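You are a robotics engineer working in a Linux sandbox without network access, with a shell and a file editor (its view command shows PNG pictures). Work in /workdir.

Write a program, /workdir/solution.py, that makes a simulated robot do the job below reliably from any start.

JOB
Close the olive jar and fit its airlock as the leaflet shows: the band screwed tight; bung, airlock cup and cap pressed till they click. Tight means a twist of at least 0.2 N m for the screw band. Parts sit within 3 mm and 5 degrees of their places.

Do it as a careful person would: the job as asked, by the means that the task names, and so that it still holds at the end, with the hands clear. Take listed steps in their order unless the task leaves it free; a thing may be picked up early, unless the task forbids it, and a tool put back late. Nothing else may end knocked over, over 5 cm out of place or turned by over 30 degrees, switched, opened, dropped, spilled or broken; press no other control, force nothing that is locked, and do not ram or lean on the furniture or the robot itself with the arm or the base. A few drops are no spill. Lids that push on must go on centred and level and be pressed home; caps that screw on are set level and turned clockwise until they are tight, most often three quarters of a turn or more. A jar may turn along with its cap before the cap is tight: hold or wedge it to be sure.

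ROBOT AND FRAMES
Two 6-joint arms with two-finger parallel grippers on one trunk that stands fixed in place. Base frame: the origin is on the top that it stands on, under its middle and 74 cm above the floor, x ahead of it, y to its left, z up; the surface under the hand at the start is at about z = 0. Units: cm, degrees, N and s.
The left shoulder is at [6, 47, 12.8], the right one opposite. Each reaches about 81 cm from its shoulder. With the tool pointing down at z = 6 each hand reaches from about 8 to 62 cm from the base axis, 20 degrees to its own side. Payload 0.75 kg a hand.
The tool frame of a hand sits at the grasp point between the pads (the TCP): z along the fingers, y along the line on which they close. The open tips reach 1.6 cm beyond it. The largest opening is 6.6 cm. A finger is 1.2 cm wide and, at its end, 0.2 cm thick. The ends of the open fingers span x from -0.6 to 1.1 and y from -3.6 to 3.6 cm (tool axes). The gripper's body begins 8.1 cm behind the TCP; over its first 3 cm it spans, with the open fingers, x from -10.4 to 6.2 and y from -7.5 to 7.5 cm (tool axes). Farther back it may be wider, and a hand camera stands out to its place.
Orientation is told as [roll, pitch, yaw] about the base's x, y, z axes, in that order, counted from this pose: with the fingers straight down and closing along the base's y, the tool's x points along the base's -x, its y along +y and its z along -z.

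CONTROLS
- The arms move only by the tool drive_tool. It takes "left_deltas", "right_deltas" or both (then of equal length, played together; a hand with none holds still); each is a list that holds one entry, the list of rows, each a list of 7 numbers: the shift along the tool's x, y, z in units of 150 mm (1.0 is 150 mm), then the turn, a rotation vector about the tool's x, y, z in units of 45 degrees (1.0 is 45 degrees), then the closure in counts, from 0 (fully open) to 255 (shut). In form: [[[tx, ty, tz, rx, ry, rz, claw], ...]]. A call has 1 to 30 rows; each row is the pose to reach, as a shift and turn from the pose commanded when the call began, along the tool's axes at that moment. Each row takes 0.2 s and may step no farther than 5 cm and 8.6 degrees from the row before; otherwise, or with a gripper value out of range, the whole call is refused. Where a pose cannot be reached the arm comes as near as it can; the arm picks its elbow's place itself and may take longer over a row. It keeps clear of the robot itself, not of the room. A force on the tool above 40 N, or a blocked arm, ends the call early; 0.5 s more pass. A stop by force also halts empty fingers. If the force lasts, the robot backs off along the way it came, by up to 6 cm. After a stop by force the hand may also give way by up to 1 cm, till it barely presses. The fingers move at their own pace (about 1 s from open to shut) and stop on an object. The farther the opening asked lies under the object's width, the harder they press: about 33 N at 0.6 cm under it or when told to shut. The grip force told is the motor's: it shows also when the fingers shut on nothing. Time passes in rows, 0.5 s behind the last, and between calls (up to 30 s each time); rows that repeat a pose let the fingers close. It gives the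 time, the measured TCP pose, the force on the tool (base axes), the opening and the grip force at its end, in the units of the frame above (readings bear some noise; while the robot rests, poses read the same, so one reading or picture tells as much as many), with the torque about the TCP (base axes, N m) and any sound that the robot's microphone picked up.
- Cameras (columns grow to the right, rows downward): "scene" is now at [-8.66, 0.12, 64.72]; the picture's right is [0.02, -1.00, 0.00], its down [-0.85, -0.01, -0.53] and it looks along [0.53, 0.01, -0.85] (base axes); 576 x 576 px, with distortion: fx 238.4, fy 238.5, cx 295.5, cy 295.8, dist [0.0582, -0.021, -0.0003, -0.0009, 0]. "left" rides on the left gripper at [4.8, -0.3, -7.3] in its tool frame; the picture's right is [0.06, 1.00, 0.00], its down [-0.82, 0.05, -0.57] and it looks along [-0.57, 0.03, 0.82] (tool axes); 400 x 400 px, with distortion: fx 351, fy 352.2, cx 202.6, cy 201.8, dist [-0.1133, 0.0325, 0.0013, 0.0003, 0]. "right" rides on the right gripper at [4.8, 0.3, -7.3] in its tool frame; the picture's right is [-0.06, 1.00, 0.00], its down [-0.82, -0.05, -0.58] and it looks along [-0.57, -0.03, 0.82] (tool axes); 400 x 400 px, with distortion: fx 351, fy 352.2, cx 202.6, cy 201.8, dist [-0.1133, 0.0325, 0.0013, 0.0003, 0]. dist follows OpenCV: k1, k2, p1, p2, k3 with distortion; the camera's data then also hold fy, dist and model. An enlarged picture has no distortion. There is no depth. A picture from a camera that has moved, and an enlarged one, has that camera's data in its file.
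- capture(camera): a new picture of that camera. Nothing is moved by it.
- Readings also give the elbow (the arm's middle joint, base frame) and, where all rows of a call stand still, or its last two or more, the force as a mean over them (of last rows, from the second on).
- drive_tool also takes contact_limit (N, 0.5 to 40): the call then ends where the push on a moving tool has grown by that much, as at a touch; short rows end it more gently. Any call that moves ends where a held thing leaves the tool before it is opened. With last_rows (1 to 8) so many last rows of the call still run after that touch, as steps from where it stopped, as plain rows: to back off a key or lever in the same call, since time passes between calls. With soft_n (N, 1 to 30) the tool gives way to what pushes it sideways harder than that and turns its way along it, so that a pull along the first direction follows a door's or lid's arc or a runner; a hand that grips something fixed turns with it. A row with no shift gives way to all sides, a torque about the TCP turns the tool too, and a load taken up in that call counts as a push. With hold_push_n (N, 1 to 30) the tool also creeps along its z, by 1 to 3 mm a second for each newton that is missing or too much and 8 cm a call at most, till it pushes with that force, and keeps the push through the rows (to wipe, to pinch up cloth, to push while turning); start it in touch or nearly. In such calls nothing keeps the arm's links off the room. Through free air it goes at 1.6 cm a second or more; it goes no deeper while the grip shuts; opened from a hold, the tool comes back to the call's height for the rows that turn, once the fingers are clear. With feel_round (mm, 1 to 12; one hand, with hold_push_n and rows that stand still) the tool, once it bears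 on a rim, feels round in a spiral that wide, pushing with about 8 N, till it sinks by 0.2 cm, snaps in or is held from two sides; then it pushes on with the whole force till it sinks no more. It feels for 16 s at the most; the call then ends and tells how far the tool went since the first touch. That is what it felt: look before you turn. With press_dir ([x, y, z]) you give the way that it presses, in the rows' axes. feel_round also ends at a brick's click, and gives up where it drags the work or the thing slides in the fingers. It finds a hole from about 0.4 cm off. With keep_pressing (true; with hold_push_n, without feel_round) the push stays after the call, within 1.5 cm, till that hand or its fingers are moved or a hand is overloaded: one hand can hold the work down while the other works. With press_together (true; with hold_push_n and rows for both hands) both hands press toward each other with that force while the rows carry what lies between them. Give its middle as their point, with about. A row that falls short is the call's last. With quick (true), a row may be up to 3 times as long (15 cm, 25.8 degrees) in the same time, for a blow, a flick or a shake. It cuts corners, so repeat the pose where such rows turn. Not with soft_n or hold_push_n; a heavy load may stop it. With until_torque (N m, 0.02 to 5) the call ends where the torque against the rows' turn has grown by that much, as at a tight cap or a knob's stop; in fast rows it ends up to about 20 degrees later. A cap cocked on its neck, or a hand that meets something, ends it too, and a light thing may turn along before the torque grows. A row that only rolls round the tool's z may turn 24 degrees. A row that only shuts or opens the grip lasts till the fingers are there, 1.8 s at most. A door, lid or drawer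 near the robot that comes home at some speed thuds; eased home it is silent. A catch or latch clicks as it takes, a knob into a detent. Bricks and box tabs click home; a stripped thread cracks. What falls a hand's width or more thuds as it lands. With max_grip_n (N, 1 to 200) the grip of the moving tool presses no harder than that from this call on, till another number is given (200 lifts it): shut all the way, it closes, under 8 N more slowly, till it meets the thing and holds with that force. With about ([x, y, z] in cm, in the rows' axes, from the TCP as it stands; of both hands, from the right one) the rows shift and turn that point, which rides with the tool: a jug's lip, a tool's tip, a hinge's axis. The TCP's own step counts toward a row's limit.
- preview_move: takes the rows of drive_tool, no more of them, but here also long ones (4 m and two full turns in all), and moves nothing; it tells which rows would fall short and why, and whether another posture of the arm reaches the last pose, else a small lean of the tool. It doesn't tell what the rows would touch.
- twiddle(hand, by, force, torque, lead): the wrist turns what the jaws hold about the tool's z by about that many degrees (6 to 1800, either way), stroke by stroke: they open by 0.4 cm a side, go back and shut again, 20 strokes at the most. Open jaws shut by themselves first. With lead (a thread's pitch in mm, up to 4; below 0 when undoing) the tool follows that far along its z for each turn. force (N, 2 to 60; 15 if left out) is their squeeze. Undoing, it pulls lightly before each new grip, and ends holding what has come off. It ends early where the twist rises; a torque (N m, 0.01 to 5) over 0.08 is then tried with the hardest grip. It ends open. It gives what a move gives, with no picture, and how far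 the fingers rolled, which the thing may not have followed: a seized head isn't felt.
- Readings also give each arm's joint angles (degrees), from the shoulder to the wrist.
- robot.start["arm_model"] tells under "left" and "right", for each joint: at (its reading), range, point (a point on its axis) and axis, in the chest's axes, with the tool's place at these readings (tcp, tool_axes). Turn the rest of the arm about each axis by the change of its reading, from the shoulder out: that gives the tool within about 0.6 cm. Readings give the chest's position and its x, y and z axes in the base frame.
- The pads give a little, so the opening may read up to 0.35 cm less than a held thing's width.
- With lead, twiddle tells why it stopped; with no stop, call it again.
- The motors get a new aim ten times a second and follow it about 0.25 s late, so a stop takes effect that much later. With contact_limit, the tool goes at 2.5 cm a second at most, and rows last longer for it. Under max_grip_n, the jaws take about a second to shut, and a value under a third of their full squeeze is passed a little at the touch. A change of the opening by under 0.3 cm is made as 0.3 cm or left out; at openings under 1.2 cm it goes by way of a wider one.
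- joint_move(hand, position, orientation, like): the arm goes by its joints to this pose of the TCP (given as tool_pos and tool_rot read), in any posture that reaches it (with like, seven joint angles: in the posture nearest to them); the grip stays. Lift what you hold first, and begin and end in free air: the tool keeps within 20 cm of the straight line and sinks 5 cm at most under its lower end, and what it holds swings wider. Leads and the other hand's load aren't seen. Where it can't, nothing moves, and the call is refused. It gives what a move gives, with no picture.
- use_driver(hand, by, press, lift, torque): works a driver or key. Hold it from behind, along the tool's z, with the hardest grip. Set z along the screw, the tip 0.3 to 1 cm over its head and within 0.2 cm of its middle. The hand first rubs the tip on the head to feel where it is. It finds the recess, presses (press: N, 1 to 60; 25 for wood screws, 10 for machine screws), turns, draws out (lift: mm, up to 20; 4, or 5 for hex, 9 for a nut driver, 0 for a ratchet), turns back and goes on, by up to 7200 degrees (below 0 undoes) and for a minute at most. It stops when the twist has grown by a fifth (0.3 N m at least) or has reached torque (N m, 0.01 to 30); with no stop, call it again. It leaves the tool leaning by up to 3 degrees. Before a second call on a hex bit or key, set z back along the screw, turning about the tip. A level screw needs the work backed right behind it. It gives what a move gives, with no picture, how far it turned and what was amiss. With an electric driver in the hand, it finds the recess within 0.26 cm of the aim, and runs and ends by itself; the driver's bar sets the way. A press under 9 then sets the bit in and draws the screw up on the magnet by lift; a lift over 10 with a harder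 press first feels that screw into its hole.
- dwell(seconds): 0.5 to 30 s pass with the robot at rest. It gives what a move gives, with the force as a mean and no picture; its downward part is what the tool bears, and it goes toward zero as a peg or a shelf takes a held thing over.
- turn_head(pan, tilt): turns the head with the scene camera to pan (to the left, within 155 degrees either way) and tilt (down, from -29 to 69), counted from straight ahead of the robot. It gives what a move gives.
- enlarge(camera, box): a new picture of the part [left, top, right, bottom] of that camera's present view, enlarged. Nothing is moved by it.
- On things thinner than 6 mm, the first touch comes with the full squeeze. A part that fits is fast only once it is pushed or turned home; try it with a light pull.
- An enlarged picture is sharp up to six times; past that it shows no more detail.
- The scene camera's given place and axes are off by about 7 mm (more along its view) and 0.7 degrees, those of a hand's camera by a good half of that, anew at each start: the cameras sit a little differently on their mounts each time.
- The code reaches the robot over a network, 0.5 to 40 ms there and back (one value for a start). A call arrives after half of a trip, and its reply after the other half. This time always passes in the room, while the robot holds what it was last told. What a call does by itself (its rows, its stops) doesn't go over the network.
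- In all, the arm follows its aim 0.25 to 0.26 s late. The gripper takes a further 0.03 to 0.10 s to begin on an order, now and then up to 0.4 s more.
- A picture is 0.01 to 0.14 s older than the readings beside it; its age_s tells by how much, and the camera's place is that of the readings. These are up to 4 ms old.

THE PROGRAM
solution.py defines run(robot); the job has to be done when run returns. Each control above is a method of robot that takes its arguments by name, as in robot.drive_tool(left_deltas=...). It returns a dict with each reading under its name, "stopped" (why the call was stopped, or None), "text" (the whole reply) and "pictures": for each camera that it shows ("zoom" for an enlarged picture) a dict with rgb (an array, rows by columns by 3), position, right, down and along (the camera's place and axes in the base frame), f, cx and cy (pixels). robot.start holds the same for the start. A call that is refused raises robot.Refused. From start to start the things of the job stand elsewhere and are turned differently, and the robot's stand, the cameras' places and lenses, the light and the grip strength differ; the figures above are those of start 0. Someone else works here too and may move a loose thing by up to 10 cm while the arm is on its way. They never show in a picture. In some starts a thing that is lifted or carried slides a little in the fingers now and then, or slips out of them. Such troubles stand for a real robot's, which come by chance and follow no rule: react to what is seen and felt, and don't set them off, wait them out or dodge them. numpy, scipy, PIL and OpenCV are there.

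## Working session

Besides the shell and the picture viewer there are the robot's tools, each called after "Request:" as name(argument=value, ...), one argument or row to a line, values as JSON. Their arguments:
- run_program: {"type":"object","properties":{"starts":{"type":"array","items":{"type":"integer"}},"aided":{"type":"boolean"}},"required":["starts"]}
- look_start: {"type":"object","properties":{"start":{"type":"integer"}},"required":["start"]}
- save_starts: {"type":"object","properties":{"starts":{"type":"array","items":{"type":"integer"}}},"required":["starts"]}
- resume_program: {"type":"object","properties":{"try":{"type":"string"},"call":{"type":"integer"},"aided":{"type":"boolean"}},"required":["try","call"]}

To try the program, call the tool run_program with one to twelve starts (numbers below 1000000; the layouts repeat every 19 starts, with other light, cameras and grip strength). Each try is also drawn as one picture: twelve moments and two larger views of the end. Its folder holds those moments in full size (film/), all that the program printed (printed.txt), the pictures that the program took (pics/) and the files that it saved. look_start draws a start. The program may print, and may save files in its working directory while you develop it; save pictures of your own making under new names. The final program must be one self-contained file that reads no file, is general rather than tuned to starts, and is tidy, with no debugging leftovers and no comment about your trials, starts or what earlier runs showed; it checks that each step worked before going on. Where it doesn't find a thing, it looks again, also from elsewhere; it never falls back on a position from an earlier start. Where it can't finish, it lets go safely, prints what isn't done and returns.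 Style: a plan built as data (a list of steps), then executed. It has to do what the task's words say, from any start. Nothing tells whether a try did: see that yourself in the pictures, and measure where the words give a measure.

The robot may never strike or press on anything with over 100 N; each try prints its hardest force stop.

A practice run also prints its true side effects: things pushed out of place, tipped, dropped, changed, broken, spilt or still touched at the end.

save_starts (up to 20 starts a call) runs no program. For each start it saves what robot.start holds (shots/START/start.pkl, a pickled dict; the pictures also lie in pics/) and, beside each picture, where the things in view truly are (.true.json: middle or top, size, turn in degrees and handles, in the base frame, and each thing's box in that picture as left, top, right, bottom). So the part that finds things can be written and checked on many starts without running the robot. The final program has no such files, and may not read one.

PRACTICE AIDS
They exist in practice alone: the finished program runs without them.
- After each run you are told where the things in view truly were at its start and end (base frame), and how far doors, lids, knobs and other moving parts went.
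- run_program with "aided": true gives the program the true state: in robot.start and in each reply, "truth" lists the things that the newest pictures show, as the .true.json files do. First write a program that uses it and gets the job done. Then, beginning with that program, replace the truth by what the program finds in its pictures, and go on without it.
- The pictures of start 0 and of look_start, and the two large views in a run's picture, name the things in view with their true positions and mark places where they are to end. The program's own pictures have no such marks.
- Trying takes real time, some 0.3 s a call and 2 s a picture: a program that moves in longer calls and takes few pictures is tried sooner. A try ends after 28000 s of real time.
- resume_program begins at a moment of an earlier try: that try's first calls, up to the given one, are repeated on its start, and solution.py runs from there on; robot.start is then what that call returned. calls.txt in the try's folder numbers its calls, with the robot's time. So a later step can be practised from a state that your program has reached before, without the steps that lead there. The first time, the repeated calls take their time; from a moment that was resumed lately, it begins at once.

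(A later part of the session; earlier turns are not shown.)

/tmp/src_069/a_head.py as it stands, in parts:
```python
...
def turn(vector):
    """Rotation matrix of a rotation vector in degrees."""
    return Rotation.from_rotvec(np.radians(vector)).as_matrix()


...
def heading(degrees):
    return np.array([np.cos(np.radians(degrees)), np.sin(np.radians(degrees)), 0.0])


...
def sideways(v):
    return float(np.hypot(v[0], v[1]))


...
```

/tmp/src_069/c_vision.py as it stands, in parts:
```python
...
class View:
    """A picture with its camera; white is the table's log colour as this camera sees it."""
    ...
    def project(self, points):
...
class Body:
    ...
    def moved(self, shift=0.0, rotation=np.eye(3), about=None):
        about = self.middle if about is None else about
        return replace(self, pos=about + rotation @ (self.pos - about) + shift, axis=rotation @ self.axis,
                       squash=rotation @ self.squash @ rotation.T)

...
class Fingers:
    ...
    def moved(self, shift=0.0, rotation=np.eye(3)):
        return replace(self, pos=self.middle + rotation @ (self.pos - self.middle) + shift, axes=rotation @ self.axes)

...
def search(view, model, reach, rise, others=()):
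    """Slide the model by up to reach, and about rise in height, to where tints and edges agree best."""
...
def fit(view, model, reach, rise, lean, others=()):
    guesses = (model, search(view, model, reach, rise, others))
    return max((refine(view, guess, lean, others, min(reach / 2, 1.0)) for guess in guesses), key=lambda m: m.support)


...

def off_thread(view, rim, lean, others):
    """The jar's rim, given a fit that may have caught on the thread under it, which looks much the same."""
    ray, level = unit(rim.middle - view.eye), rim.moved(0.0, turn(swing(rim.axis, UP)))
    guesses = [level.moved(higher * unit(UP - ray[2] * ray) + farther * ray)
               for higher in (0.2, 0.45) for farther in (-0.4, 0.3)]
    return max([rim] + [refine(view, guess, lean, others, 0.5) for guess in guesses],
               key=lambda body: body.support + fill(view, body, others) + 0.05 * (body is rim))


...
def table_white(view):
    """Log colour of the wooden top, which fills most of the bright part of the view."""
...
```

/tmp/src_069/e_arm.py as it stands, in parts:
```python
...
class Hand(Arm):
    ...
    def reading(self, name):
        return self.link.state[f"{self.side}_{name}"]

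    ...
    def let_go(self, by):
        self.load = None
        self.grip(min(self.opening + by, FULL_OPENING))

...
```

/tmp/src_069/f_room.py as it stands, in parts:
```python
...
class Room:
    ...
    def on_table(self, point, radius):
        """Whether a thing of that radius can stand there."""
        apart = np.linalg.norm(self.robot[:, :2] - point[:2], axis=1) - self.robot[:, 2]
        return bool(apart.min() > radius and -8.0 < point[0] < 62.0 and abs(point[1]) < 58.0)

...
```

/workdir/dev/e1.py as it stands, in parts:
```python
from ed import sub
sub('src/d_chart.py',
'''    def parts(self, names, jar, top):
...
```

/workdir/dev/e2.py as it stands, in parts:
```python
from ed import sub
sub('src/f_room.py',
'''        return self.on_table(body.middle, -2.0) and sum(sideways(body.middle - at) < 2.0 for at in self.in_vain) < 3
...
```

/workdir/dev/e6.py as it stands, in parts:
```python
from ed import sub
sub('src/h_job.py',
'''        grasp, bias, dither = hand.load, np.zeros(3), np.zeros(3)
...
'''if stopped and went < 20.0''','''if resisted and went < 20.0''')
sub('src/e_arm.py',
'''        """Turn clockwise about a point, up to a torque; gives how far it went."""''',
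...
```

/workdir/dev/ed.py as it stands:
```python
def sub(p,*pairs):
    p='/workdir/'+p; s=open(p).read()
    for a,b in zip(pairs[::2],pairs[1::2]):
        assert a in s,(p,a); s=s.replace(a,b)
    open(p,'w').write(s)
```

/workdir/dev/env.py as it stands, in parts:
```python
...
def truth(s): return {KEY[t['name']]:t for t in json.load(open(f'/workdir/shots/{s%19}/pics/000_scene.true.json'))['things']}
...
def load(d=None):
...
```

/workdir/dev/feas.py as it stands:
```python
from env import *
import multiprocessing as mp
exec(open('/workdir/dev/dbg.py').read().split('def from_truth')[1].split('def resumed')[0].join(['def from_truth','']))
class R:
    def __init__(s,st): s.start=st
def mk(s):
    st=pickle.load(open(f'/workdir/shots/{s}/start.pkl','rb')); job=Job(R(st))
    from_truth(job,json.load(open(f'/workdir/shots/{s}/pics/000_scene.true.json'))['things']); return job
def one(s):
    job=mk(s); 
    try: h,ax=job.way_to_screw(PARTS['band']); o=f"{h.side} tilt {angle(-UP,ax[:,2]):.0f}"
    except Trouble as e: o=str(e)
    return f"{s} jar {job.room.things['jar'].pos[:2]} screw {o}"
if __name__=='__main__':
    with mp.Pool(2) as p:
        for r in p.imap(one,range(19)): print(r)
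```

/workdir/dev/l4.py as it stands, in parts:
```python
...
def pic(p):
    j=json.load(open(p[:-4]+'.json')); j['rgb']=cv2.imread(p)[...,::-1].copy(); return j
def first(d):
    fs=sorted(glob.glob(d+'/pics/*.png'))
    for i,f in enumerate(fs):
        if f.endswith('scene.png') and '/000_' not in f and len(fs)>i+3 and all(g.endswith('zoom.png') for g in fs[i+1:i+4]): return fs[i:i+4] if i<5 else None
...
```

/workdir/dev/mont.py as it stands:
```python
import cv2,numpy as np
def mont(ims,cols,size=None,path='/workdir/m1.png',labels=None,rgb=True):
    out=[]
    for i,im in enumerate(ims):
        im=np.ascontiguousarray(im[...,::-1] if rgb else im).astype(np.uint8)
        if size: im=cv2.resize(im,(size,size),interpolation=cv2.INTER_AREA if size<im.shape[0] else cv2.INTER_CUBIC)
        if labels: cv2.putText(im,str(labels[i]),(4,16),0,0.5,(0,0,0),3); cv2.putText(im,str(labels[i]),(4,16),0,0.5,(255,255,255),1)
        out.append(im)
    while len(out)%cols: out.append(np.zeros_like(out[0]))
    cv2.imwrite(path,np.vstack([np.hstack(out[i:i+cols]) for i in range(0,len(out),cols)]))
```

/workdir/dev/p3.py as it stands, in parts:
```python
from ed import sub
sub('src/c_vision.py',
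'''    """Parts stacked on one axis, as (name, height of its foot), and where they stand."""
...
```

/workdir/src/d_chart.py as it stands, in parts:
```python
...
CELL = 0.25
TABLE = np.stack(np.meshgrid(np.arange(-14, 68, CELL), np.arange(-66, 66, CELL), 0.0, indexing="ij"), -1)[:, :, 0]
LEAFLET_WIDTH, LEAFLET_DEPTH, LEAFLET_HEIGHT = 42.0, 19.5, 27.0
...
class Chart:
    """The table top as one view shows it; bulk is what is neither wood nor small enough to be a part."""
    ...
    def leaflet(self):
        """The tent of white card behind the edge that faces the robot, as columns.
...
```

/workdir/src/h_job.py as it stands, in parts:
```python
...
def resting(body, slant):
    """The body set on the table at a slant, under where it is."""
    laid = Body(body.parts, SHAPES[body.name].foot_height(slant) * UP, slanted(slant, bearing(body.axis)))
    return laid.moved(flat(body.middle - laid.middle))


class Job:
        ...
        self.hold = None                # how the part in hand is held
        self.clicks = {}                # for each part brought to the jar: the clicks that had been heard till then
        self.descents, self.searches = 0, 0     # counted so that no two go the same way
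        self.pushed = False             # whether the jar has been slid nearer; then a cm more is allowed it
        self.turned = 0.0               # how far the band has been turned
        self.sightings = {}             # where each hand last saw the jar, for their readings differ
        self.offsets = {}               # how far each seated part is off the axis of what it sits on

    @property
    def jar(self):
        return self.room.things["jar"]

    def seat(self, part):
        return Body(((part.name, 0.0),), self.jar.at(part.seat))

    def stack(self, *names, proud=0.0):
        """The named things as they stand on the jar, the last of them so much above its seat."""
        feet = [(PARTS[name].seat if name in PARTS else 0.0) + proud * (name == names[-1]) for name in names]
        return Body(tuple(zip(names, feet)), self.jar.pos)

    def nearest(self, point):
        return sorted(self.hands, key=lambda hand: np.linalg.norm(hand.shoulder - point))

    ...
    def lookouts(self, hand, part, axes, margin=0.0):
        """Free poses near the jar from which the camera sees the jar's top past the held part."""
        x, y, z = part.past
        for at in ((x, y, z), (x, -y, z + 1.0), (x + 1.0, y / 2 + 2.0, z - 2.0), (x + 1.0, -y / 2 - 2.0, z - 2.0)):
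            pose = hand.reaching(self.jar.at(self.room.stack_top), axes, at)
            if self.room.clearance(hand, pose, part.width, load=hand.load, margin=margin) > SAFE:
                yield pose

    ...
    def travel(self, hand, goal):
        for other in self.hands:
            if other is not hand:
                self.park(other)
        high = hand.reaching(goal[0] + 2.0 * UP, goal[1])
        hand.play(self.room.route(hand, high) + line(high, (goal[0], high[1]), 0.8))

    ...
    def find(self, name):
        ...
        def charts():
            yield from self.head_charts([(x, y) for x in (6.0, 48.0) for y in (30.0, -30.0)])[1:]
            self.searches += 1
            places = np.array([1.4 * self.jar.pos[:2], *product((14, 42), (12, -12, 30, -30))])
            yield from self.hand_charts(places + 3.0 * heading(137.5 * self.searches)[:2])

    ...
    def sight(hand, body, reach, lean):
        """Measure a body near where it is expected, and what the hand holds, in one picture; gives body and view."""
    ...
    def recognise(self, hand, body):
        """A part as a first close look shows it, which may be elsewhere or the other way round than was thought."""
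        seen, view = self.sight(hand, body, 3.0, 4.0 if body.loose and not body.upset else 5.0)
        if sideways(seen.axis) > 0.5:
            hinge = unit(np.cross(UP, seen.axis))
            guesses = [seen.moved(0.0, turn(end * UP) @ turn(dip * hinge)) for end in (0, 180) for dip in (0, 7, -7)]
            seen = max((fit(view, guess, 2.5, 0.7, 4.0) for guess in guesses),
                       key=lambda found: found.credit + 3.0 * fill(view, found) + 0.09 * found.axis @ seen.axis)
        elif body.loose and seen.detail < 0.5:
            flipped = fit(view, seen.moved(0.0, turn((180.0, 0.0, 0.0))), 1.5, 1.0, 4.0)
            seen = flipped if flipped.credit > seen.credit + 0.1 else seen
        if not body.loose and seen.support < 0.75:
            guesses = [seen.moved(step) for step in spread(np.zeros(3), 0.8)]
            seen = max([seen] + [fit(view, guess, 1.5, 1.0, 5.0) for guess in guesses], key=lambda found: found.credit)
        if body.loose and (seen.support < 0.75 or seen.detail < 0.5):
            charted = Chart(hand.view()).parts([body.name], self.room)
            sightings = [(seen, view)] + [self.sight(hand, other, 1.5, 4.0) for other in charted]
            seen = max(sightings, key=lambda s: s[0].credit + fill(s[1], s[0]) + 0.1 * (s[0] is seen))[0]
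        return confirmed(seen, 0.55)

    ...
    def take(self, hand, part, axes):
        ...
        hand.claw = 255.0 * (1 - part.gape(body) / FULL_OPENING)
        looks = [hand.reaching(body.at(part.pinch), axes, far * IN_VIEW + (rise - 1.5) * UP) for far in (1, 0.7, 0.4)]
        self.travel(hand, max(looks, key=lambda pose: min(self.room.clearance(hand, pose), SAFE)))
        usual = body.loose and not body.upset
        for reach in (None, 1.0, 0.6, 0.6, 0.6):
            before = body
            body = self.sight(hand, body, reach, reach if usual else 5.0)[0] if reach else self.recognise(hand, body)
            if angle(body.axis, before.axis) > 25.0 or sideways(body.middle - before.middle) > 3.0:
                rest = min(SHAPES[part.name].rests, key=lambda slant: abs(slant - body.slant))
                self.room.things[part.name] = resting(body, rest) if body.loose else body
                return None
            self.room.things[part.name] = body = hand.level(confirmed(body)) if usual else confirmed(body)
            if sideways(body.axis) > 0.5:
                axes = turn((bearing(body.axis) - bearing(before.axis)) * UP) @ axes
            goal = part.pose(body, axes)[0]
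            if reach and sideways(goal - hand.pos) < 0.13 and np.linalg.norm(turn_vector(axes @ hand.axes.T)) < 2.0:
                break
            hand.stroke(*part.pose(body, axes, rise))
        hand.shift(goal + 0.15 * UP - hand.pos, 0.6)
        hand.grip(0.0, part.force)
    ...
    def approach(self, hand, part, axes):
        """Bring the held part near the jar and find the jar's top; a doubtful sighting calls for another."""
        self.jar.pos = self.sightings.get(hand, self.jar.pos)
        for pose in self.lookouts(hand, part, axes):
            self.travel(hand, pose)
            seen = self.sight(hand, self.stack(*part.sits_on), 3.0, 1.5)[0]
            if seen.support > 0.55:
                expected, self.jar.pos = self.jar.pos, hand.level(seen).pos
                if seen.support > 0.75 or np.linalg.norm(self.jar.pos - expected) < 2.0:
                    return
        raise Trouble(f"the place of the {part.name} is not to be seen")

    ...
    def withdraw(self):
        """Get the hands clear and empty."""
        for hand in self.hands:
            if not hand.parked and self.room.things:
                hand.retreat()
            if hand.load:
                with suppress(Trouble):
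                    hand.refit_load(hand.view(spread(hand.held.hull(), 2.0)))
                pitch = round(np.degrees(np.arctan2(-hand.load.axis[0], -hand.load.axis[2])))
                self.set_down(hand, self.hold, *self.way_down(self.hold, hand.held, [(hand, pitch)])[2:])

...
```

View /workdir/m1.png

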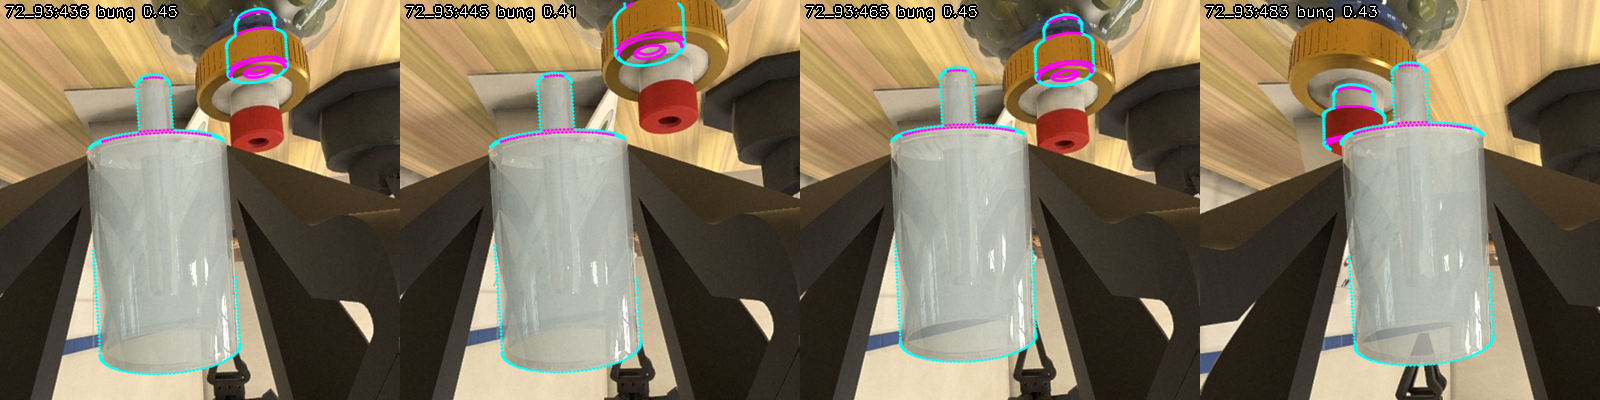

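```bash
cd /workdir; cat > dev/firsts.py <<'E'
import glob,re,numpy as np
rows=[]
for f in sorted(glob.glob('/workdir/runs/0[5-7]*/log.txt')):
    L=open(f).read().split('\n')
    for i,l in enumerate(L):
        m=re.search(r'\] take (\w+) (\w+)',l)
        if m and m[2]!='cup':
            for l2 in L[i+1:i+4]:
                g=re.search(r'fit#(\d+) \w+ moved \[(.*?)\] turn \[(.*?)\] at \[(.*?)\] sup (\S+) fill (\S+)',l2)
                if g:
                    mv,t,a=(np.array(g[k].split(),float) for k in(2,3,4))
                    if a[2]<8: rows.append((np.linalg.norm(t),mv[2],float(g[5]),float(g[6]),f.split('/')[-2],m[2],g[1]))
                    break
A=np.array([r[:4] for r in rows]); print(len(A)); print(np.percentile(A,[1,10,50,90,99,100],axis=0).round(2))
for r in sorted(rows,reverse=True)[:25]: print(*[round(x,2) if isinstance(x,float) else x for x in r])
print()
for r in sorted(rows,key=lambda r:-r[1])[:25]: print(*[round(x,2) if isinstance(x,float) else x for x in r])
E
python3 dev/firsts.py; ls runs/072_start127/pics | tail -5
```

```text
867
[[ 0.09 -0.61  0.05  0.15]
 [ 0.36 -0.25  0.87  0.82]
 [ 1.14  0.07  0.94  0.95]
 [ 3.21  0.49  0.98  0.99]
 [ 5.8   1.02  1.    1.  ]
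 [11.28  1.93  1.    1.  ]]
11.28 1.93 0.78 0.99 072_start93 lid 79
7.46 1.49 0.38 0.95 072_start93 lid 175
6.6 0.07 0.89 0.97 051_start43 lid 42
6.6 -0.27 0.88 0.69 071_start307 cap 259
6.35 -0.01 0.94 0.79 066_start196 weight 12
6.14 0.02 0.89 0.76 051_start41 cap 190
6.03 -0.25 0.37 0.32 066_start242 seal 44
5.96 0.06 0.92 0.99 068_start81 lid 41
5.83 0.38 0.47 0.96 072_start93 lid 102
5.79 0.39 0.41 0.96 072_start93 lid 199
5.73 -0.17 0.36 0.32 066_start242 seal 39
5.53 0.05 0.96 0.94 071_start309 bung 101
5.51 0.05 0.92 0.88 068_start79 cap 220
5.5 0.28 0.87 0.94 072_start96 weight 5
5.48 -0.73 0.85 0.93 051_start46 weight 5
5.43 -0.01 0.98 0.96 054_start62 bung 92
5.41 0.32 0.99 0.97 071_start309 float 252
5.37 -0.04 0.96 0.56 051_start38 seal 19
5.37 -0.61 0.86 0.91 066_start160 weight 5
5.36 0.11 0.91 0.84 052_start60 cap 200
5.27 0.4 0.9 0.96 072_start96 weight 6
5.25 -0.61 0.85 0.93 068_start84 weight 5
5.2 -0.09 0.97 0.64 071_start19 seal 24
5.19 0.05 0.96 0.59 052_start57 seal 25
5.15 -0.63 0.85 0.92 054_start65 weight 5

11.28 1.93 0.78 0.99 072_start93 lid 79
4.07 1.57 0.58 0.95 072_start93 lid 269
7.46 1.49 0.38 0.95 072_start93 lid 175
3.51 1.49 0.51 0.95 072_start93 lid 196
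3.33 1.49 0.52 0.95 072_start93 lid 247
2.64 1.47 0.52 0.94 072_start93 lid 153
3.76 1.46 0.53 0.95 072_start93 lid 99
2.7 1.21 0.96 0.97 051_start39 float 508
0.82 1.05 0.96 0.96 072_start96 float 266
1.7 1.0 0.95 0.94 068_start85 float 225
1.57 1.0 0.09 0.25 071_start17 lid 42
3.47 1.0 0.98 0.96 071_start47 float 229
0.52 0.96 0.94 0.96 051_start47 cap 251
1.34 0.95 0.96 0.95 051_start47 float 231
4.84 0.95 0.86 0.93 067_start77 weight 5
0.47 0.95 0.92 0.96 071_start47 cap 249
0.51 0.94 0.88 0.96 068_start85 cap 247
0.75 0.92 0.97 0.95 052_start58 float 324
1.27 0.92 0.97 0.98 066_start149 float 225
1.06 0.9 0.95 0.96 067_start77 float 203
0.96 0.89 0.97 0.92 068_start92 float 209
1.49 0.87 0.95 0.95 054_start66 float 199
0.92 0.85 0.96 0.95 067_start73 float 244
1.61 0.85 0.03 0.0 071_start302 seal 40
1.45 0.82 0.93 0.89 054_start95 float 212
990_right.png
993_left.json
993_left.png
996_right.json
996_right.png
```

```bash
cd /workdir/dev; cat env.py | head -30; cat l4.py | head -40; python3 - <<'E'
import cv2,glob
f=sorted(glob.glob('/workdir/runs/072_start127/pics/*_scene.png'),key=lambda p:int(p.split('/')[-1].split('_')[0]))
print(f[-3:])
im=cv2.imread(f[-1]); cv2.imwrite('/workdir/m1.png',cv2.resize(im,None,fx=2,fy=2))
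E
```

```text
import glob,pickle,json,sys,time
for f in sorted(glob.glob('/workdir/src/[a-y]_*.py')): exec(compile(open(f).read(),f,'exec'),globals())
from mont import mont
np.set_printoptions(precision=2, suppress=True, linewidth=160)
def rpy2R(r): return Rotation.from_euler('xyz',r,degrees=True).as_matrix()@np.diag([-1.,1,-1])
def draw(view,models,im=None,k=1,others=()):
    im=view.rgb.copy() if im is None else im
    if k!=1: im=cv2.resize(im,None,fx=k,fy=k,interpolation=cv2.INTER_CUBIC)
    for m in models:
        e=m.edges(view,[o for o in others if o is not m])
        for p,s in zip(view.project(e.points),np.abs(e.side).max(0) if len(e.points) else []):
            cv2.circle(im,tuple(np.int32(((p+.5)*k-.5)*16)),12,(0,255,255) if s else (255,0,255),-1,cv2.LINE_AA,4)
    return im
def crop(view,body,im,k=1,m=1.25):
    px=view.project(body.hull()); c=((px.min(0)+px.max(0))/2+.5)*k; s=int((px.max(0)-px.min(0)).max()*m*k)
    return cv2.getRectSubPix(im,(s,s),tuple(float(x) for x in c))
KEY={'olive jar':'jar','stoneware weight':'weight','rubber seal':'seal','lid with a hole':'lid','airlock float':'float','screw band':'band','rubber bung':'bung','airlock cup':'cup','airlock cap':'cap','airlock holder':'holder','leaflet':'leaflet'}
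def truth(s): return {KEY[t['name']]:t for t in json.load(open(f'/workdir/shots/{s%19}/pics/000_scene.true.json'))['things']}
def last(n=-1): return sorted(glob.glob('/workdir/runs/*'))[n]
def load(d=None):
    out=pickle.load(open((d or last())+'/saved.pkl','rb'))
    for s in out:
        v=View.__new__(View); v.__dict__.update(s['view']); s['view']=v
        for k,b in s.items():
            if isinstance(b,dict) and 'parts' in b: s[k]=Body(**b)
            elif k=='others': s[k]=[Body(**o) for o in b]
            elif isinstance(b,dict) and 'opening' in b: s[k]=Fingers(**b)
    return out
def wrap(d): return (np.asarray(d)+180.)%360.-180.
"""offline survey on the first pictures of stored runs"""
from env import *
from feas import mk
from multiprocessing import Pool
import os
def pic(p):
    j=json.load(open(p[:-4]+'.json')); j['rgb']=cv2.imread(p)[...,::-1].copy(); return j
def first(d):
    fs=sorted(glob.glob(d+'/pics/*.png'))
    for i,f in enumerate(fs):
        if f.endswith('scene.png') and '/000_' not in f and len(fs)>i+3 and all(g.endswith('zoom.png') for g in fs[i+1:i+4]): return fs[i:i+4] if i<5 else None
def one(d):
    s=int(d.split('start')[-1]); fs=first(d)
    if not fs: return None
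    job=mk(s%19); T=truth(s); job.room.things={}; job.room.stack_top=16.5
    queue=[pic(f) for f in fs]; job.link.picture=lambda *a: queue.pop(0); job.park=lambda h:None; job.hand_charts=lambda p:()
    try: job.survey()
    except Trouble as t: return f'{s} NO JAR'
    out=[]
    for n in ['jar']+ORDER:
        b=job.room.things.get(n)
        if b is None: out.append(f'MISSING {n}'); continue
        e=sideways(b.middle-T[n]['centre'])
        if e>2.5 or (n!='jar' and b.upset) or b.support<0.72: out.append(f'{n} e{e:.1f} s{b.slant:.0f} {b.support:.2f}')
    fx=job.room.fixtures
    if not any(abs(f[2]-4.6)<.01 for f in fx): out.append('NOHOLDER')
    lf=fx[fx[:,2]==1.5]
    if not len(lf): out.append('NOLEAFLET')
    elif 'leaflet' in T and sideways(lf[:,:2].mean(0)-T['leaflet']['centre'][:2])>4: out.append(f"leaflet off {sideways(lf[:,:2].mean(0)-T['leaflet']['centre'][:2]):.0f}")
    return f"{s} min {min(b.support for b in job.room.things.values()):.2f} jar {job.jar.support:.2f} "+' | '.join(out)
if __name__=='__main__':
    ds={}
    for pat in sys.argv[1:]:
        for d in sorted(glob.glob(f'/workdir/runs/{pat}')): ds[d.split('start')[-1]]=d
    with Pool(2) as p:
        for r in p.imap(one,ds.values()):
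            if r: print(r,flush=True)
['/workdir/runs/072_start127/pics/1119_scene.png', '/workdir/runs/072_start127/pics/1153_scene.png', '/workdir/runs/072_start127/pics/1157_scene.png']
```

View /workdir/m1.png

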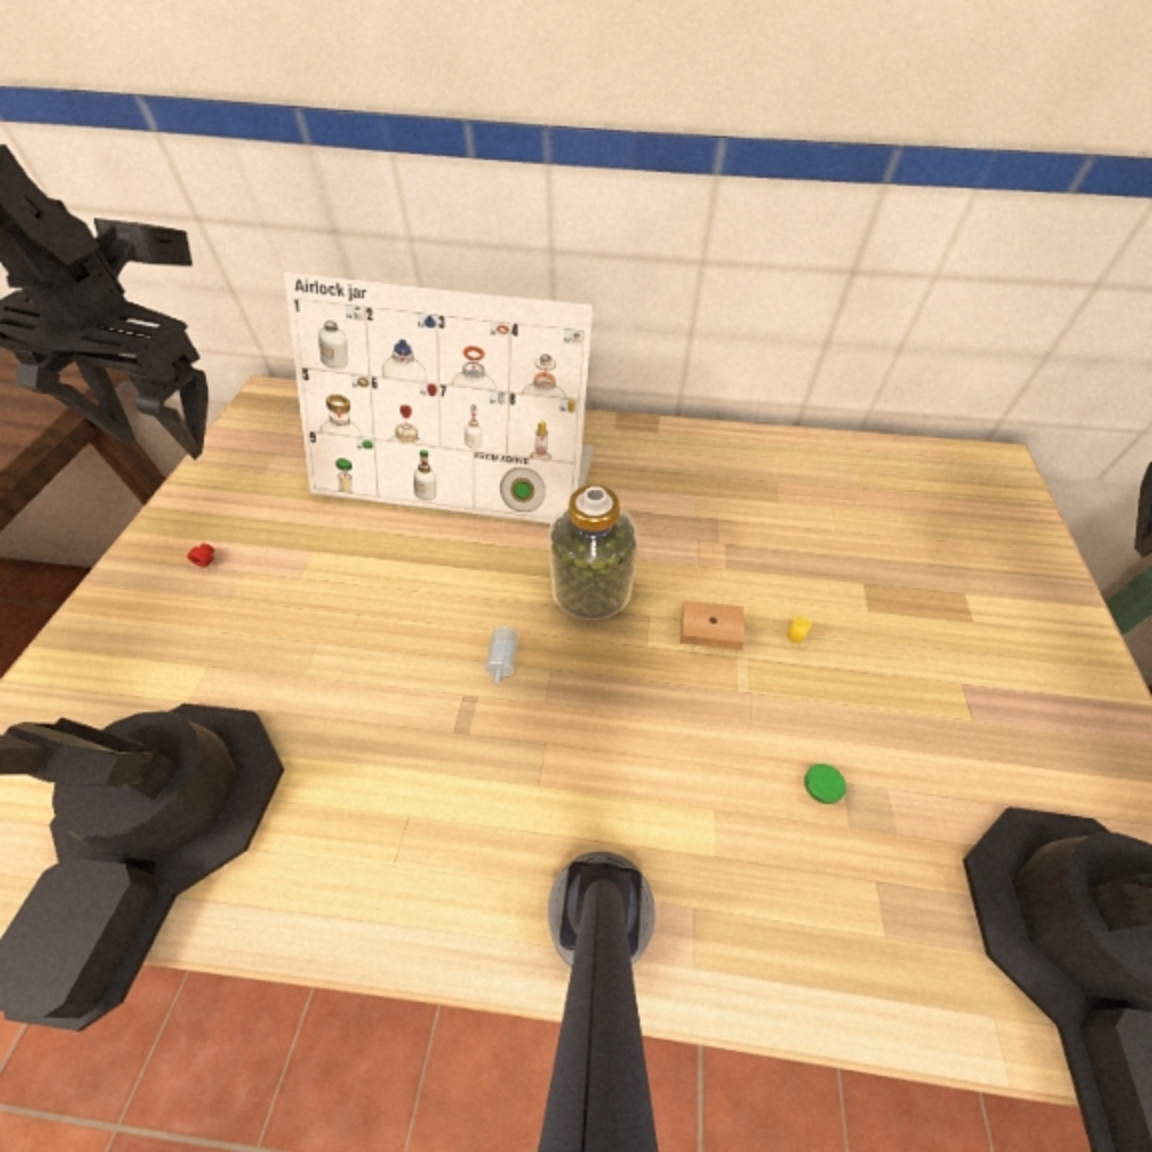

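```bash
cd /workdir; cp -r src /tmp/src_072; cat > /tmp/p1.py <<'E'
from ed import sub
sub('src/e_arm.py',
'''        with suppress(Trouble):
            if not self.load:
                self.let_go(0.6)
''','''        for _ in range(0 if self.load else 4):
            with suppress(Trouble):
                self.let_go(0.6)
                if self.reading("grasp_force") < 1.0:
                    break
''')
sub('src/f_room.py','-8.0 < point[0] < 62.0 and abs(point[1]) < 58.0','-8.0 < point[0] < 66.0 and abs(point[1]) < 68.0')
sub('src/d_chart.py','np.arange(-14, 68, CELL), np.arange(-66, 66, CELL)','np.arange(-14, 72, CELL), np.arange(-74, 74, CELL)')
sub('src/c_vision.py',
'''    @property
    def loose(self):''','''    @property
    def rest(self):
        """The slant, near its own, at which it can rest on a level top; None if it must be leaning on something."""
        return next((rest for rest in SHAPES[self.name].rests if abs(rest - self.slant) < 9.0), None)

    @property
    def loose(self):''')
sub('src/h_job.py',
'''[(x, y) for x in (6.0, 48.0) for y in (30.0, -30.0)])[1:]''','''[*product((6, 48), (30, -30)), (30, 58), (30, -58)])[1:]''',
'''        elif body.loose and seen.detail < 0.5:
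            flipped = fit(view, seen.moved(0.0, turn((180.0, 0.0, 0.0))), 1.5, 1.0, 4.0)
            seen = flipped if flipped.credit > seen.credit + 0.1 else seen
''','''        elif body.loose and (seen.support < 0.75 or seen.detail < 0.5):
            flipped = fit(view, seen.moved(0.0, turn((180.0, 0.0, 0.0))), 1.5, 1.0, 4.0)
            leaning = [fit(view, seen.moved(0.0, turn(18.0 * heading(a))), 1.5, 1.0, 8.0) for a in range(0, 360, 90)]
            other = max([flipped] + [found for found in leaning if found.support > 0.85], key=lambda found: found.credit)
            seen = other if other.credit > seen.credit + 0.1 else seen
''',
'''                rest = min(SHAPES[part.name].rests, key=lambda slant: abs(slant - body.slant))
                self.room.things[part.name] = resting(body, rest) if body.loose else body
                return None
''','''                self.room.things[part.name] = resting(body, body.rest) if body.loose and body.rest is not None else body
                return None
            usual &= body.rest is not None
''',
'''        for pose in self.lookouts(hand, part, axes):
            self.travel(hand, pose)
            seen = self.sight(hand, self.stack(*part.sits_on), 3.0, 1.5)[0]
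''','''        for pose, reach in zip(self.lookouts(hand, part, axes), (3.0, 5.0, 3.0, 5.0)):
            self.travel(hand, pose)
            seen = self.sight(hand, self.stack(*part.sits_on), reach, 1.5)[0]
''')
E
PYTHONPATH=dev python3 /tmp/p1.py; awk 'length>120' src/*.py
cat > dev/r9.py <<'E'
"""first looks at loose upright parts that are poor: what the extra guesses make of them"""
from env import *
import re
from multiprocessing import Pool
def one(d):
    try: S=load(d)
    except Exception: return []
    out=[]
    for i,s in enumerate(S):
        if s.get('args',())[:1]==(3.0,) and s['tag'] in PARTS and s['guess'].loose and not s['others']:
            seen,view=s['body'],s['view']
            if sideways(seen.axis)<=0.5 and (seen.support<0.75 or seen.detail<0.5):
                flipped = fit(view, seen.moved(0.0, turn((180.0, 0.0, 0.0))), 1.5, 1.0, 4.0)
                leaning = [fit(view, seen.moved(0.0, turn(18.0 * heading(a))), 1.5, 1.0, 8.0) for a in range(0, 360, 90)]
                b=max(leaning,key=lambda f:f.credit)
                other = max([flipped] + [f for f in leaning if f.support > 0.85], key=lambda f: f.credit)
                ch='same' if other.credit<=seen.credit+0.1 else 'FLIP' if other is flipped else 'LEAN'
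                out.append(f"{d.split('/')[-1]}:{i} {s['tag']} seen {seen.support:.2f}/{seen.detail:.2f} s{seen.slant:.0f} flip {flipped.support:.2f}/{flipped.detail:.2f} lean {b.support:.2f}/{b.detail:.2f} s{b.slant:.0f} {ch}")
    return out
if __name__=='__main__':
    with Pool(2) as p:
        for r in p.imap(one,sorted(glob.glob('/workdir/runs/06[6-8]*')+glob.glob('/workdir/runs/07[12]*'))):
            for l in r: print(l,flush=True)
E
cd dev; timeout 560 python3 r9.py
```

```text
            other = max([flipped] + [found for found in leaning if found.support > 0.85], key=lambda found: found.credit)
066_start124:184 float seen 0.98/0.43 s1 flip 0.65/0.23 lean 0.98/0.45 s1 same
066_start160:171 float seen 0.97/0.50 s2 flip 0.99/0.22 lean 0.98/0.50 s2 same
066_start165:303 float seen 0.98/0.41 s0 flip 0.99/0.22 lean 0.96/0.41 s0 same
066_start242:39 seal seen 0.36/0.57 s6 flip 0.48/0.22 lean 0.43/0.48 s9 same
066_start242:44 seal seen 0.37/0.61 s6 flip 0.46/0.23 lean 0.41/0.51 s9 same
066_start242:105 lid seen 0.91/0.14 s1 flip 0.81/0.01 lean 0.92/0.15 s1 same
066_start242:112 lid seen 0.78/0.24 s0 flip 0.22/0.15 lean 0.78/0.24 s0 same
066_start242:279 float seen 0.92/0.05 s3 flip 0.99/0.06 lean 0.92/0.05 s3 same
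066_start293:254 float seen 0.93/0.46 s2 flip 0.99/0.19 lean 0.94/0.46 s2 same
066_start63:26 seal seen 0.08/0.00 s1 flip 0.09/0.06 lean 0.07/0.07 s16 same
066_start63:39 seal seen 0.05/0.01 s1 flip 0.07/0.03 lean 0.06/0.06 s18 same
066_start63:52 seal seen 0.07/0.02 s0 flip 0.07/0.04 lean 0.07/0.08 s19 same
066_start63:81 seal seen 0.05/0.01 s1 flip 0.07/0.02 lean 0.10/0.03 s16 same
066_start63:94 seal seen 0.06/0.03 s0 flip 0.08/0.04 lean 0.06/0.07 s19 same
066_start63:107 seal seen 0.06/0.02 s1 flip 0.09/0.03 lean 0.11/0.03 s17 same
066_start63:136 seal seen 0.07/0.03 s0 flip 0.08/0.04 lean 0.07/0.07 s18 same
066_start63:149 seal seen 0.05/0.00 s1 flip 0.06/0.04 lean 0.05/0.07 s20 same
066_start63:162 seal seen 0.06/0.02 s0 flip 0.08/0.03 lean 0.07/0.06 s20 same
066_start63:191 seal seen 0.05/0.00 s1 flip 0.08/0.03 lean 0.10/0.01 s16 same
066_start63:204 seal seen 0.04/0.05 s1 flip 0.06/0.03 lean 0.07/0.06 s21 same
066_start63:217 seal seen 0.07/0.03 s0 flip 0.08/0.02 lean 0.06/0.08 s18 same
066_start63:246 seal seen 0.06/0.03 s1 flip 0.07/0.06 lean 0.09/0.01 s16 same
066_start63:259 seal seen 0.07/0.00 s1 flip 0.09/0.03 lean 0.13/0.03 s16 same
066_start63:272 seal seen 0.05/0.01 s1 flip 0.08/0.03 lean 0.10/0.00 s16 same
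066_start63:301 seal seen 0.05/0.01 s1 flip 0.06/0.01 lean 0.06/0.08 s20 same
066_start63:314 seal seen 0.07/0.00 s2 flip 0.07/0.03 lean 0.12/0.04 s17 same
066_start63:327 seal seen 0.08/0.02 s1 flip 0.08/0.02 lean 0.10/0.01 s16 same
067_start106:91 band seen 0.05/0.20 s3 flip 0.08/0.18 lean 0.48/0.00 s23 same
067_start242:40 seal seen 0.25/0.64 s2 flip 0.35/0.37 lean 0.47/0.37 s11 same
067_start242:45 seal seen 0.24/0.67 s2 flip 0.29/0.32 lean 0.46/0.37 s16 same
067_start242:50 seal seen 0.24/0.62 s2 flip 0.47/0.27 lean 0.46/0.31 s10 same
067_start242:110 lid seen 0.94/0.16 s0 flip 0.50/0.12 lean 0.95/0.16 s0 same
067_start242:311 float seen 0.97/0.23 s1 flip 0.86/0.13 lean 0.98/0.27 s1 same
067_start69:245 cap seen 0.91/0.43 s1 flip 0.86/0.16 lean 0.93/0.43 s1 same
067_start71:368 float seen 0.90/0.45 s1 flip 0.74/0.17 lean 0.90/0.46 s1 same
067_start77:230 cap seen 0.74/0.34 s2 flip 0.89/0.00 lean 0.81/0.57 s10 same
068_start80:197 float seen 0.92/0.49 s1 flip 0.68/0.18 lean 0.93/0.48 s1 same
068_start81:419 float seen 0.99/0.50 s3 flip 0.94/0.38 lean 1.00/0.35 s4 same
068_start84:258 float seen 0.99/0.49 s1 flip 0.84/0.20 lean 0.99/0.49 s1 same
068_start86:252 float seen 0.96/0.34 s1 flip 0.47/0.15 lean 0.96/0.34 s1 same
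068_start86:272 cap seen 0.90/0.47 s1 flip 0.87/0.16 lean 0.93/0.50 s1 same
068_start87:240 cap seen 0.90/0.45 s0 flip 0.86/0.16 lean 0.92/0.45 s1 same
068_start88:201 float seen 0.97/0.39 s1 flip 0.50/0.16 lean 0.97/0.39 s1 same
068_start88:233 cap seen 0.92/0.41 s1 flip 0.93/0.18 lean 0.89/0.49 s1 same
068_start90:244 float seen 0.98/0.43 s2 flip 0.99/0.14 lean 0.95/0.45 s2 same
071_start165:216 float seen 0.98/0.50 s0 flip 0.98/0.25 lean 0.96/0.52 s0 same
071_start17:42 lid seen 0.09/0.27 s2 flip 0.35/0.34 lean 0.36/0.32 s14 FLIP
071_start17:201 float seen 0.99/0.46 s1 flip 0.67/0.27 lean 0.99/0.45 s1 same
071_start302:40 seal seen 0.03/0.08 s2 flip 0.02/0.05 lean 0.04/0.10 s21 same
072_start93:99 lid seen 0.53/0.39 s4 flip 0.80/0.17 lean 0.88/0.87 s15 LEAN
072_start93:102 lid seen 0.47/0.13 s174 flip 0.60/0.35 lean 0.91/0.14 s154 LEAN
072_start93:105 lid seen 0.34/0.28 s4 flip 0.42/0.21 lean 0.41/0.27 s15 same
072_start93:153 lid seen 0.52/0.40 s3 flip 0.58/0.15 lean 0.88/0.87 s15 LEAN
072_start93:175 lid seen 0.38/0.53 s7 flip 0.78/0.19 lean 0.87/0.85 s15 LEAN
072_start93:196 lid seen 0.51/0.41 s4 flip 0.78/0.18 lean 0.87/0.87 s15 LEAN
072_start93:199 lid seen 0.41/0.13 s174 flip 0.52/0.36 lean 0.86/0.15 s152 LEAN
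072_start93:247 lid seen 0.52/0.43 s3 flip 0.68/0.12 lean 0.86/0.85 s15 LEAN
072_start93:269 lid seen 0.58/0.45 s4 flip 0.43/0.20 lean 0.84/0.82 s15 same
072_start93:544 float seen 0.95/0.49 s1 flip 0.84/0.23 lean 0.62/0.43 s9 same
072_start93:550 float seen 0.93/0.48 s2 flip 0.71/0.20 lean 0.93/0.47 s2 same
072_start96:254 float seen 0.99/0.43 s1 flip 0.83/0.20 lean 0.99/0.43 s1 same
072_start97:37 lid seen 0.09/0.00 s1 flip 0.11/0.00 lean 0.10/0.00 s15 same
072_start99:342 float seen 0.96/0.46 s2 flip 0.63/0.11 lean 0.72/0.40 s21 same
```

```bash
cd /workdir; cat > /tmp/p2.py <<'E'
from ed import sub
sub('src/h_job.py',
'''            flipped = fit(view, seen.moved(0.0, turn((180.0, 0.0, 0.0))), 1.5, 1.0, 4.0)
            leaning = [fit(view, seen.moved(0.0, turn(18.0 * heading(a))), 1.5, 1.0, 8.0) for a in range(0, 360, 90)]
            other = max([flipped] + [found for found in leaning if found.support > 0.85], key=lambda found: found.credit)
            seen = other if other.credit > seen.credit + 0.1 else seen
''','''            seen = second_guess(view, seen)
''')
sub('src/c_vision.py',
'''def off_thread(view''','''def second_guess(view, seen):
    """The body as it was fitted, unless it fits clearly better upside down or leaning on something."""
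    flipped = seen.moved(0.0, turn((180.0, 0.0, 0.0)))
    others = [fit(view, flipped, 1.5, 1.0, 4.0)]
    for way, azimuth in product((seen, flipped), range(0, 360, 90)) if seen.support < 0.75 else ():
        leaning = fit(view, way.moved(0.0, turn(18.0 * heading(azimuth))), 1.5, 1.0, 8.0)
        others += [leaning] * (leaning.support > 0.82)
    return max([seen] + others, key=lambda body: body.credit + 0.1 * (body is seen))


def off_thread(view''')
E
PYTHONPATH=dev python3 /tmp/p2.py; awk 'length>120' src/*.py
cd dev; python3 - <<'E'
from env import *
S=load('/workdir/runs/072_start93')
for i in (79,99,102,105,153,175,196,199,247,269):
    s=S[i]; t=time.time(); b=second_guess(s['view'],s['body']); print(i,f"{b.support:.2f} {b.detail:.2f} s{b.slant:.0f}",b.rest,b.pos,f'{time.time()-t:.1f}s')
E
timeout 500 python3 l4.py '06[89]*' '07[12]*' | awk 'NF>5'
```

```text
79 0.78 0.50 s11 None [34.46 11.73  1.95] 0.4s
99 0.88 0.87 s15 None [33.8  11.42  1.88] 3.4s
102 1.00 0.80 s15 None [34.5  11.87  1.58] 3.5s
105 0.34 0.28 s4 0 [34.38 11.86 -0.16] 3.6s
153 0.88 0.87 s15 None [33.81 11.41  1.89] 3.4s
175 0.87 0.85 s15 None [33.79 11.43  1.92] 3.4s
196 0.87 0.87 s15 None [33.81 11.42  1.91] 3.5s
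199 1.00 0.79 s15 None [34.49 11.9   1.56] 3.5s
247 0.86 0.85 s15 None [33.79 11.42  1.9 ] 3.2s
269 0.84 0.82 s15 None [33.81 11.48  1.89] 3.3s
79 min 0.92 jar 0.93 leaflet off 59
87 min 0.89 jar 0.89 MISSING band
92 min 0.87 jar 0.94 MISSING lid
301 min 0.80 jar 0.91 MISSING lid
302 min 0.90 jar 0.90 jar e3.0 s0 0.90 | seal e2.7 s0 0.95 | lid e3.6 s0 0.97 | MISSING band | bung e3.7 s0 0.97 | cup e2.7 s90 0.93 | float e3.2 s0 0.99 | cap e3.3 s0 0.96 | leaflet off 4
304 min 0.69 jar 0.89 cup e0.6 s90 0.69
305 min 0.70 jar 0.90 cap e0.6 s0 0.70
307 min 0.89 jar 0.89 leaflet off 5
165 min 0.76 jar 0.76 leaflet off 4
17 min 0.80 jar 0.82 MISSING band | NOHOLDER | leaflet off 4
19 min 0.79 jar 0.79 MISSING cup
45 min 0.85 jar 0.85 leaflet off 5
47 min 0.85 jar 0.87 cup e3.8 s90 0.85 | leaflet off 5
127 min 0.64 jar 0.64 jar e1.4 s0 0.64 | leaflet off 4
93 min 0.87 jar 0.89 MISSING band
96 min 0.79 jar 0.83 cup e2.9 s90 0.79 | MISSING cap
98 min 0.93 jar 0.94 leaflet off 56
99 min 0.72 jar 0.82 lid e1.5 s0 0.72 | leaflet off 4
```

```bash
cd /workdir/dev; python3 - <<'E'
from l4 import *
for d in ('068_start79','072_start98','072_start127'):
    s=int(d.split('start')[-1]); fs=first('/workdir/runs/'+d); v=View(pic(fs[0])); v.white=table_white(v); c=Chart(v); lf=np.array(c.leaflet())
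    print(d,truth(s).get('leaflet'),lf[[0,6,-7,-1]])
    im=cv2.imread(fs[0])
    for p in v.project(np.c_[lf[:,:2],0*lf[:,0]]): cv2.circle(im,tuple(np.int32(p)),1,(255,0,255),-1)
    cv2.imwrite(f'/tmp/lf_{s}.png',im)
cv2.imwrite('/workdir/m1.png',np.hstack([cv2.imread(f'/tmp/lf_{s}.png') for s in (79,98,127)]))
E
```

```text
068_start79 {'name': 'leaflet', 'centre': [47.2, 36.7, 13.3], 'size': [42.0, 19.3, 26.5], 'yaw': -103.0, 'tilt': 0, 'foot_top_z': [0.0, 26.5], 'box': [112, 105, 280, 262]} [[ 32.52  27.72   1.5    5.13]
 [ 50.91  31.2    1.5    5.13]
 [ 52.   -75.07   1.5    5.13]
 [ 70.39 -71.59   1.5    5.13]]
072_start98 {'name': 'leaflet', 'centre': [47.2, 36.7, 13.3], 'size': [42.0, 19.3, 26.5], 'yaw': -103.0, 'tilt': 0, 'foot_top_z': [0.0, 26.5], 'box': [112, 105, 280, 262]} [[ 33.93  29.75   1.5    5.13]
 [ 52.53  31.95   1.5    5.13]
 [ 45.84 -71.16   1.5    5.13]
 [ 64.43 -68.97   1.5    5.13]]
072_start127 {'name': 'leaflet', 'centre': [61.6, 30.4, 13.3], 'size': [42.0, 19.3, 26.5], 'yaw': -92.0, 'tilt': 0, 'foot_top_z': [0.0, 26.5], 'box': [162, 173, 293, 272]} [[56.22 58.22  1.5   5.13]
 [74.91 57.2   1.5   5.13]
 [53.56  9.74  1.5   5.13]
 [72.25  8.71  1.5   5.13]]
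```

View /workdir/m1.png

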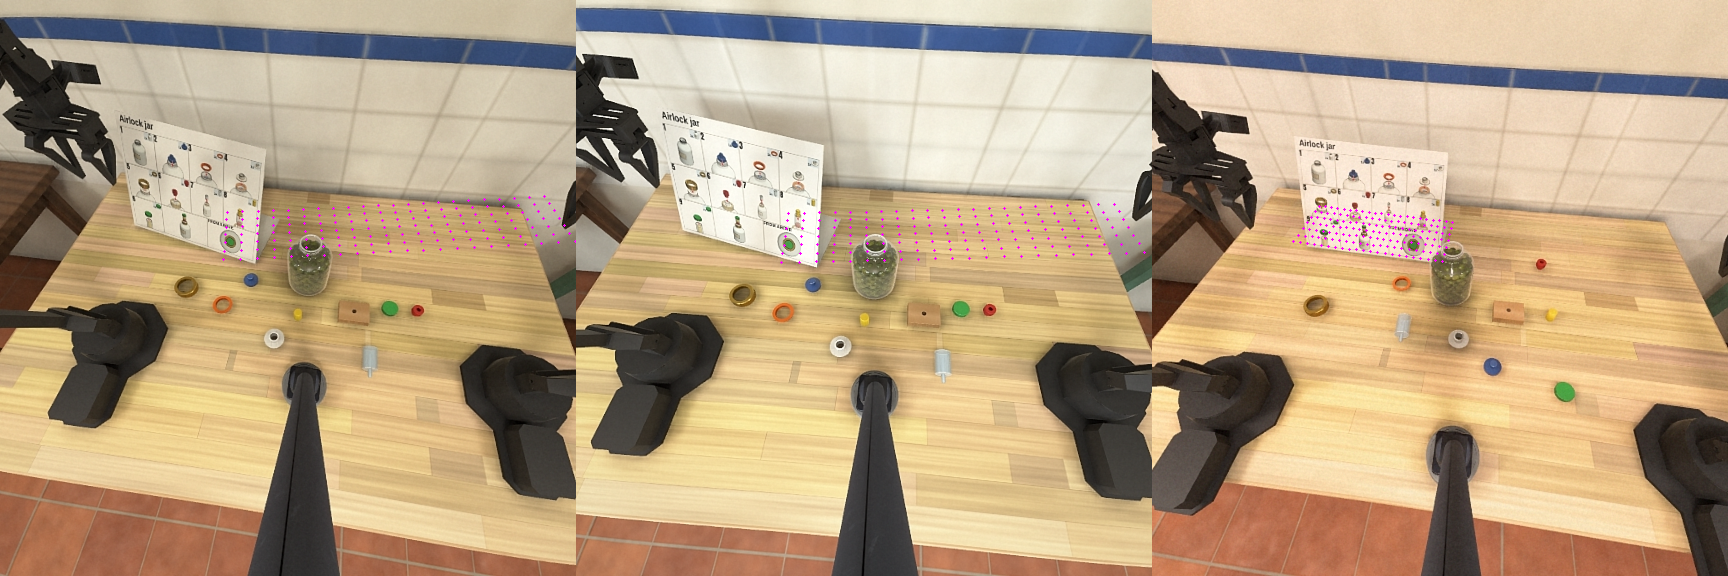

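```bash
cd /workdir/dev; cat lf.py; python3 - <<'E'
from l4 import *
rows={}
for d in sorted(glob.glob('/workdir/shots/*')):
    s=int(d.split('/')[-1])
    if s>140: continue
    v=View(pic(d+'/pics/000_scene.png')); v.white=table_white(v); c=Chart(v)
    far=[TABLE[:,j,0][c.wood[:,j]].max() for j in range(0,c.wood.shape[1],8) if c.wood[:,j].any() and abs(TABLE[0,j,1])<60]
    rows.setdefault(s%19,[]).append(np.percentile(far,80))
for k in sorted(rows):
    L=truth(k).get('leaflet'); print(k,np.round(rows[k],1),L and (L['centre'],L['yaw']))
E
```

```text
from l4 import *
def one(d):
    s=int(d.split('start')[-1]); fs=first(d)
    if not fs: return None
    T=None
    for k in [s%19+19*j for j in range(16)]:
        p=f'/workdir/shots/{k}/pics/000_scene.true.json'
        if os.path.exists(p):
            t={KEY[t['name']]:t for t in json.load(open(p))['things']}
            if 'leaflet' in t: T=t['leaflet']; break
    if T is None: return None
    v=View(pic(fs[0])); v.white=table_white(v); lf=np.array(Chart(v).leaflet())
    if not len(lf): return f'{s} NONE'
    c=flat(T['centre']); A=heading(T['yaw']); B=heading(T['yaw']+90)
    a=(lf[:,:2]-c[:2])@A[:2]; b=(lf[:,:2]-c[:2])@B[:2]
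    return f"{s} L{s%19} right end {a.max()-21:+.1f} left end {-a.min()-21:+.1f} front right {-9.65-(b[::7][np.argmax(a[::7])]-0.39):+.1f} left {-9.65-(b[::7][np.argmin(a[::7])]-0.39):+.1f} tilt {angle(-UP,v.axes[:,2]):.0f}"
if __name__=='__main__':
    ds={}
    for pat in sys.argv[1:]:
        for d in sorted(glob.glob(f'/workdir/runs/{pat}')): ds[d.split('start')[-1]]=d
    with Pool(2) as p:
        for r in p.imap(one,ds.values()):
            if r: print(r,flush=True)
0 [71.8 71.8 71.8 71.8 71.8] ([55.2, 33.4, 13.3], -97.0)
1 [71.8 71.8 71.8 71.8] ([56.6, 26.9, 13.3], -90.0)
2 [71.8 71.8 71.8 71.8] ([61.9, 25.5, 13.3], -89.0)
3 [69.8 65.2 65.8 66.2] ([47.2, 36.7, 13.3], -103.0)
4 [71.8 71.8 71.8 71.8] ([56.2, 28.3, 13.3], -91.0)
5 [71.8 71.8 71.8 71.8 71.8] ([61.4, 16.5, 13.3], -82.0)
6 [71.8 71.8 71.2 71.8 71.8 71.8] ([63.8, 22.2, 13.3], -81.0)
7 [71.8 71.8 71.8 71.8 71.8] ([62.9, 25.3, 13.3], -98.0)
8 [71.8 71.8 71.8 71.8] None
9 [71.8 71.8 71.8 71.8] ([59.9, 38.5, 13.3], -97.0)
10 [71.  70.8 69.8 69.5] ([53.0, 23.1, 13.3], -83.0)
11 [71.8 71.8 71.8 71.8] None
12 [71.8 71.8 71.8 71.8] ([61.5, 22.4, 13.3], -84.0)
13 [71.8 71.8 71.8 71.2] ([61.6, 30.4, 13.3], -92.0)
14 [71.8 71.8 71.8 71.8] ([60.6, 23.8, 13.3], -87.0)
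15 [71.8 71.8 71.8 71.8] ([67.1, 17.5, 13.3], -83.0)
16 [71.8 71.8 71.8 71.8] ([58.8, 28.1, 13.3], -81.0)
17 [71.8 71.8 71.8 71.8] ([41.0, 52.0, 13.3], -104.0)
18 [71.8 71.8 71.8 71.8] None
```

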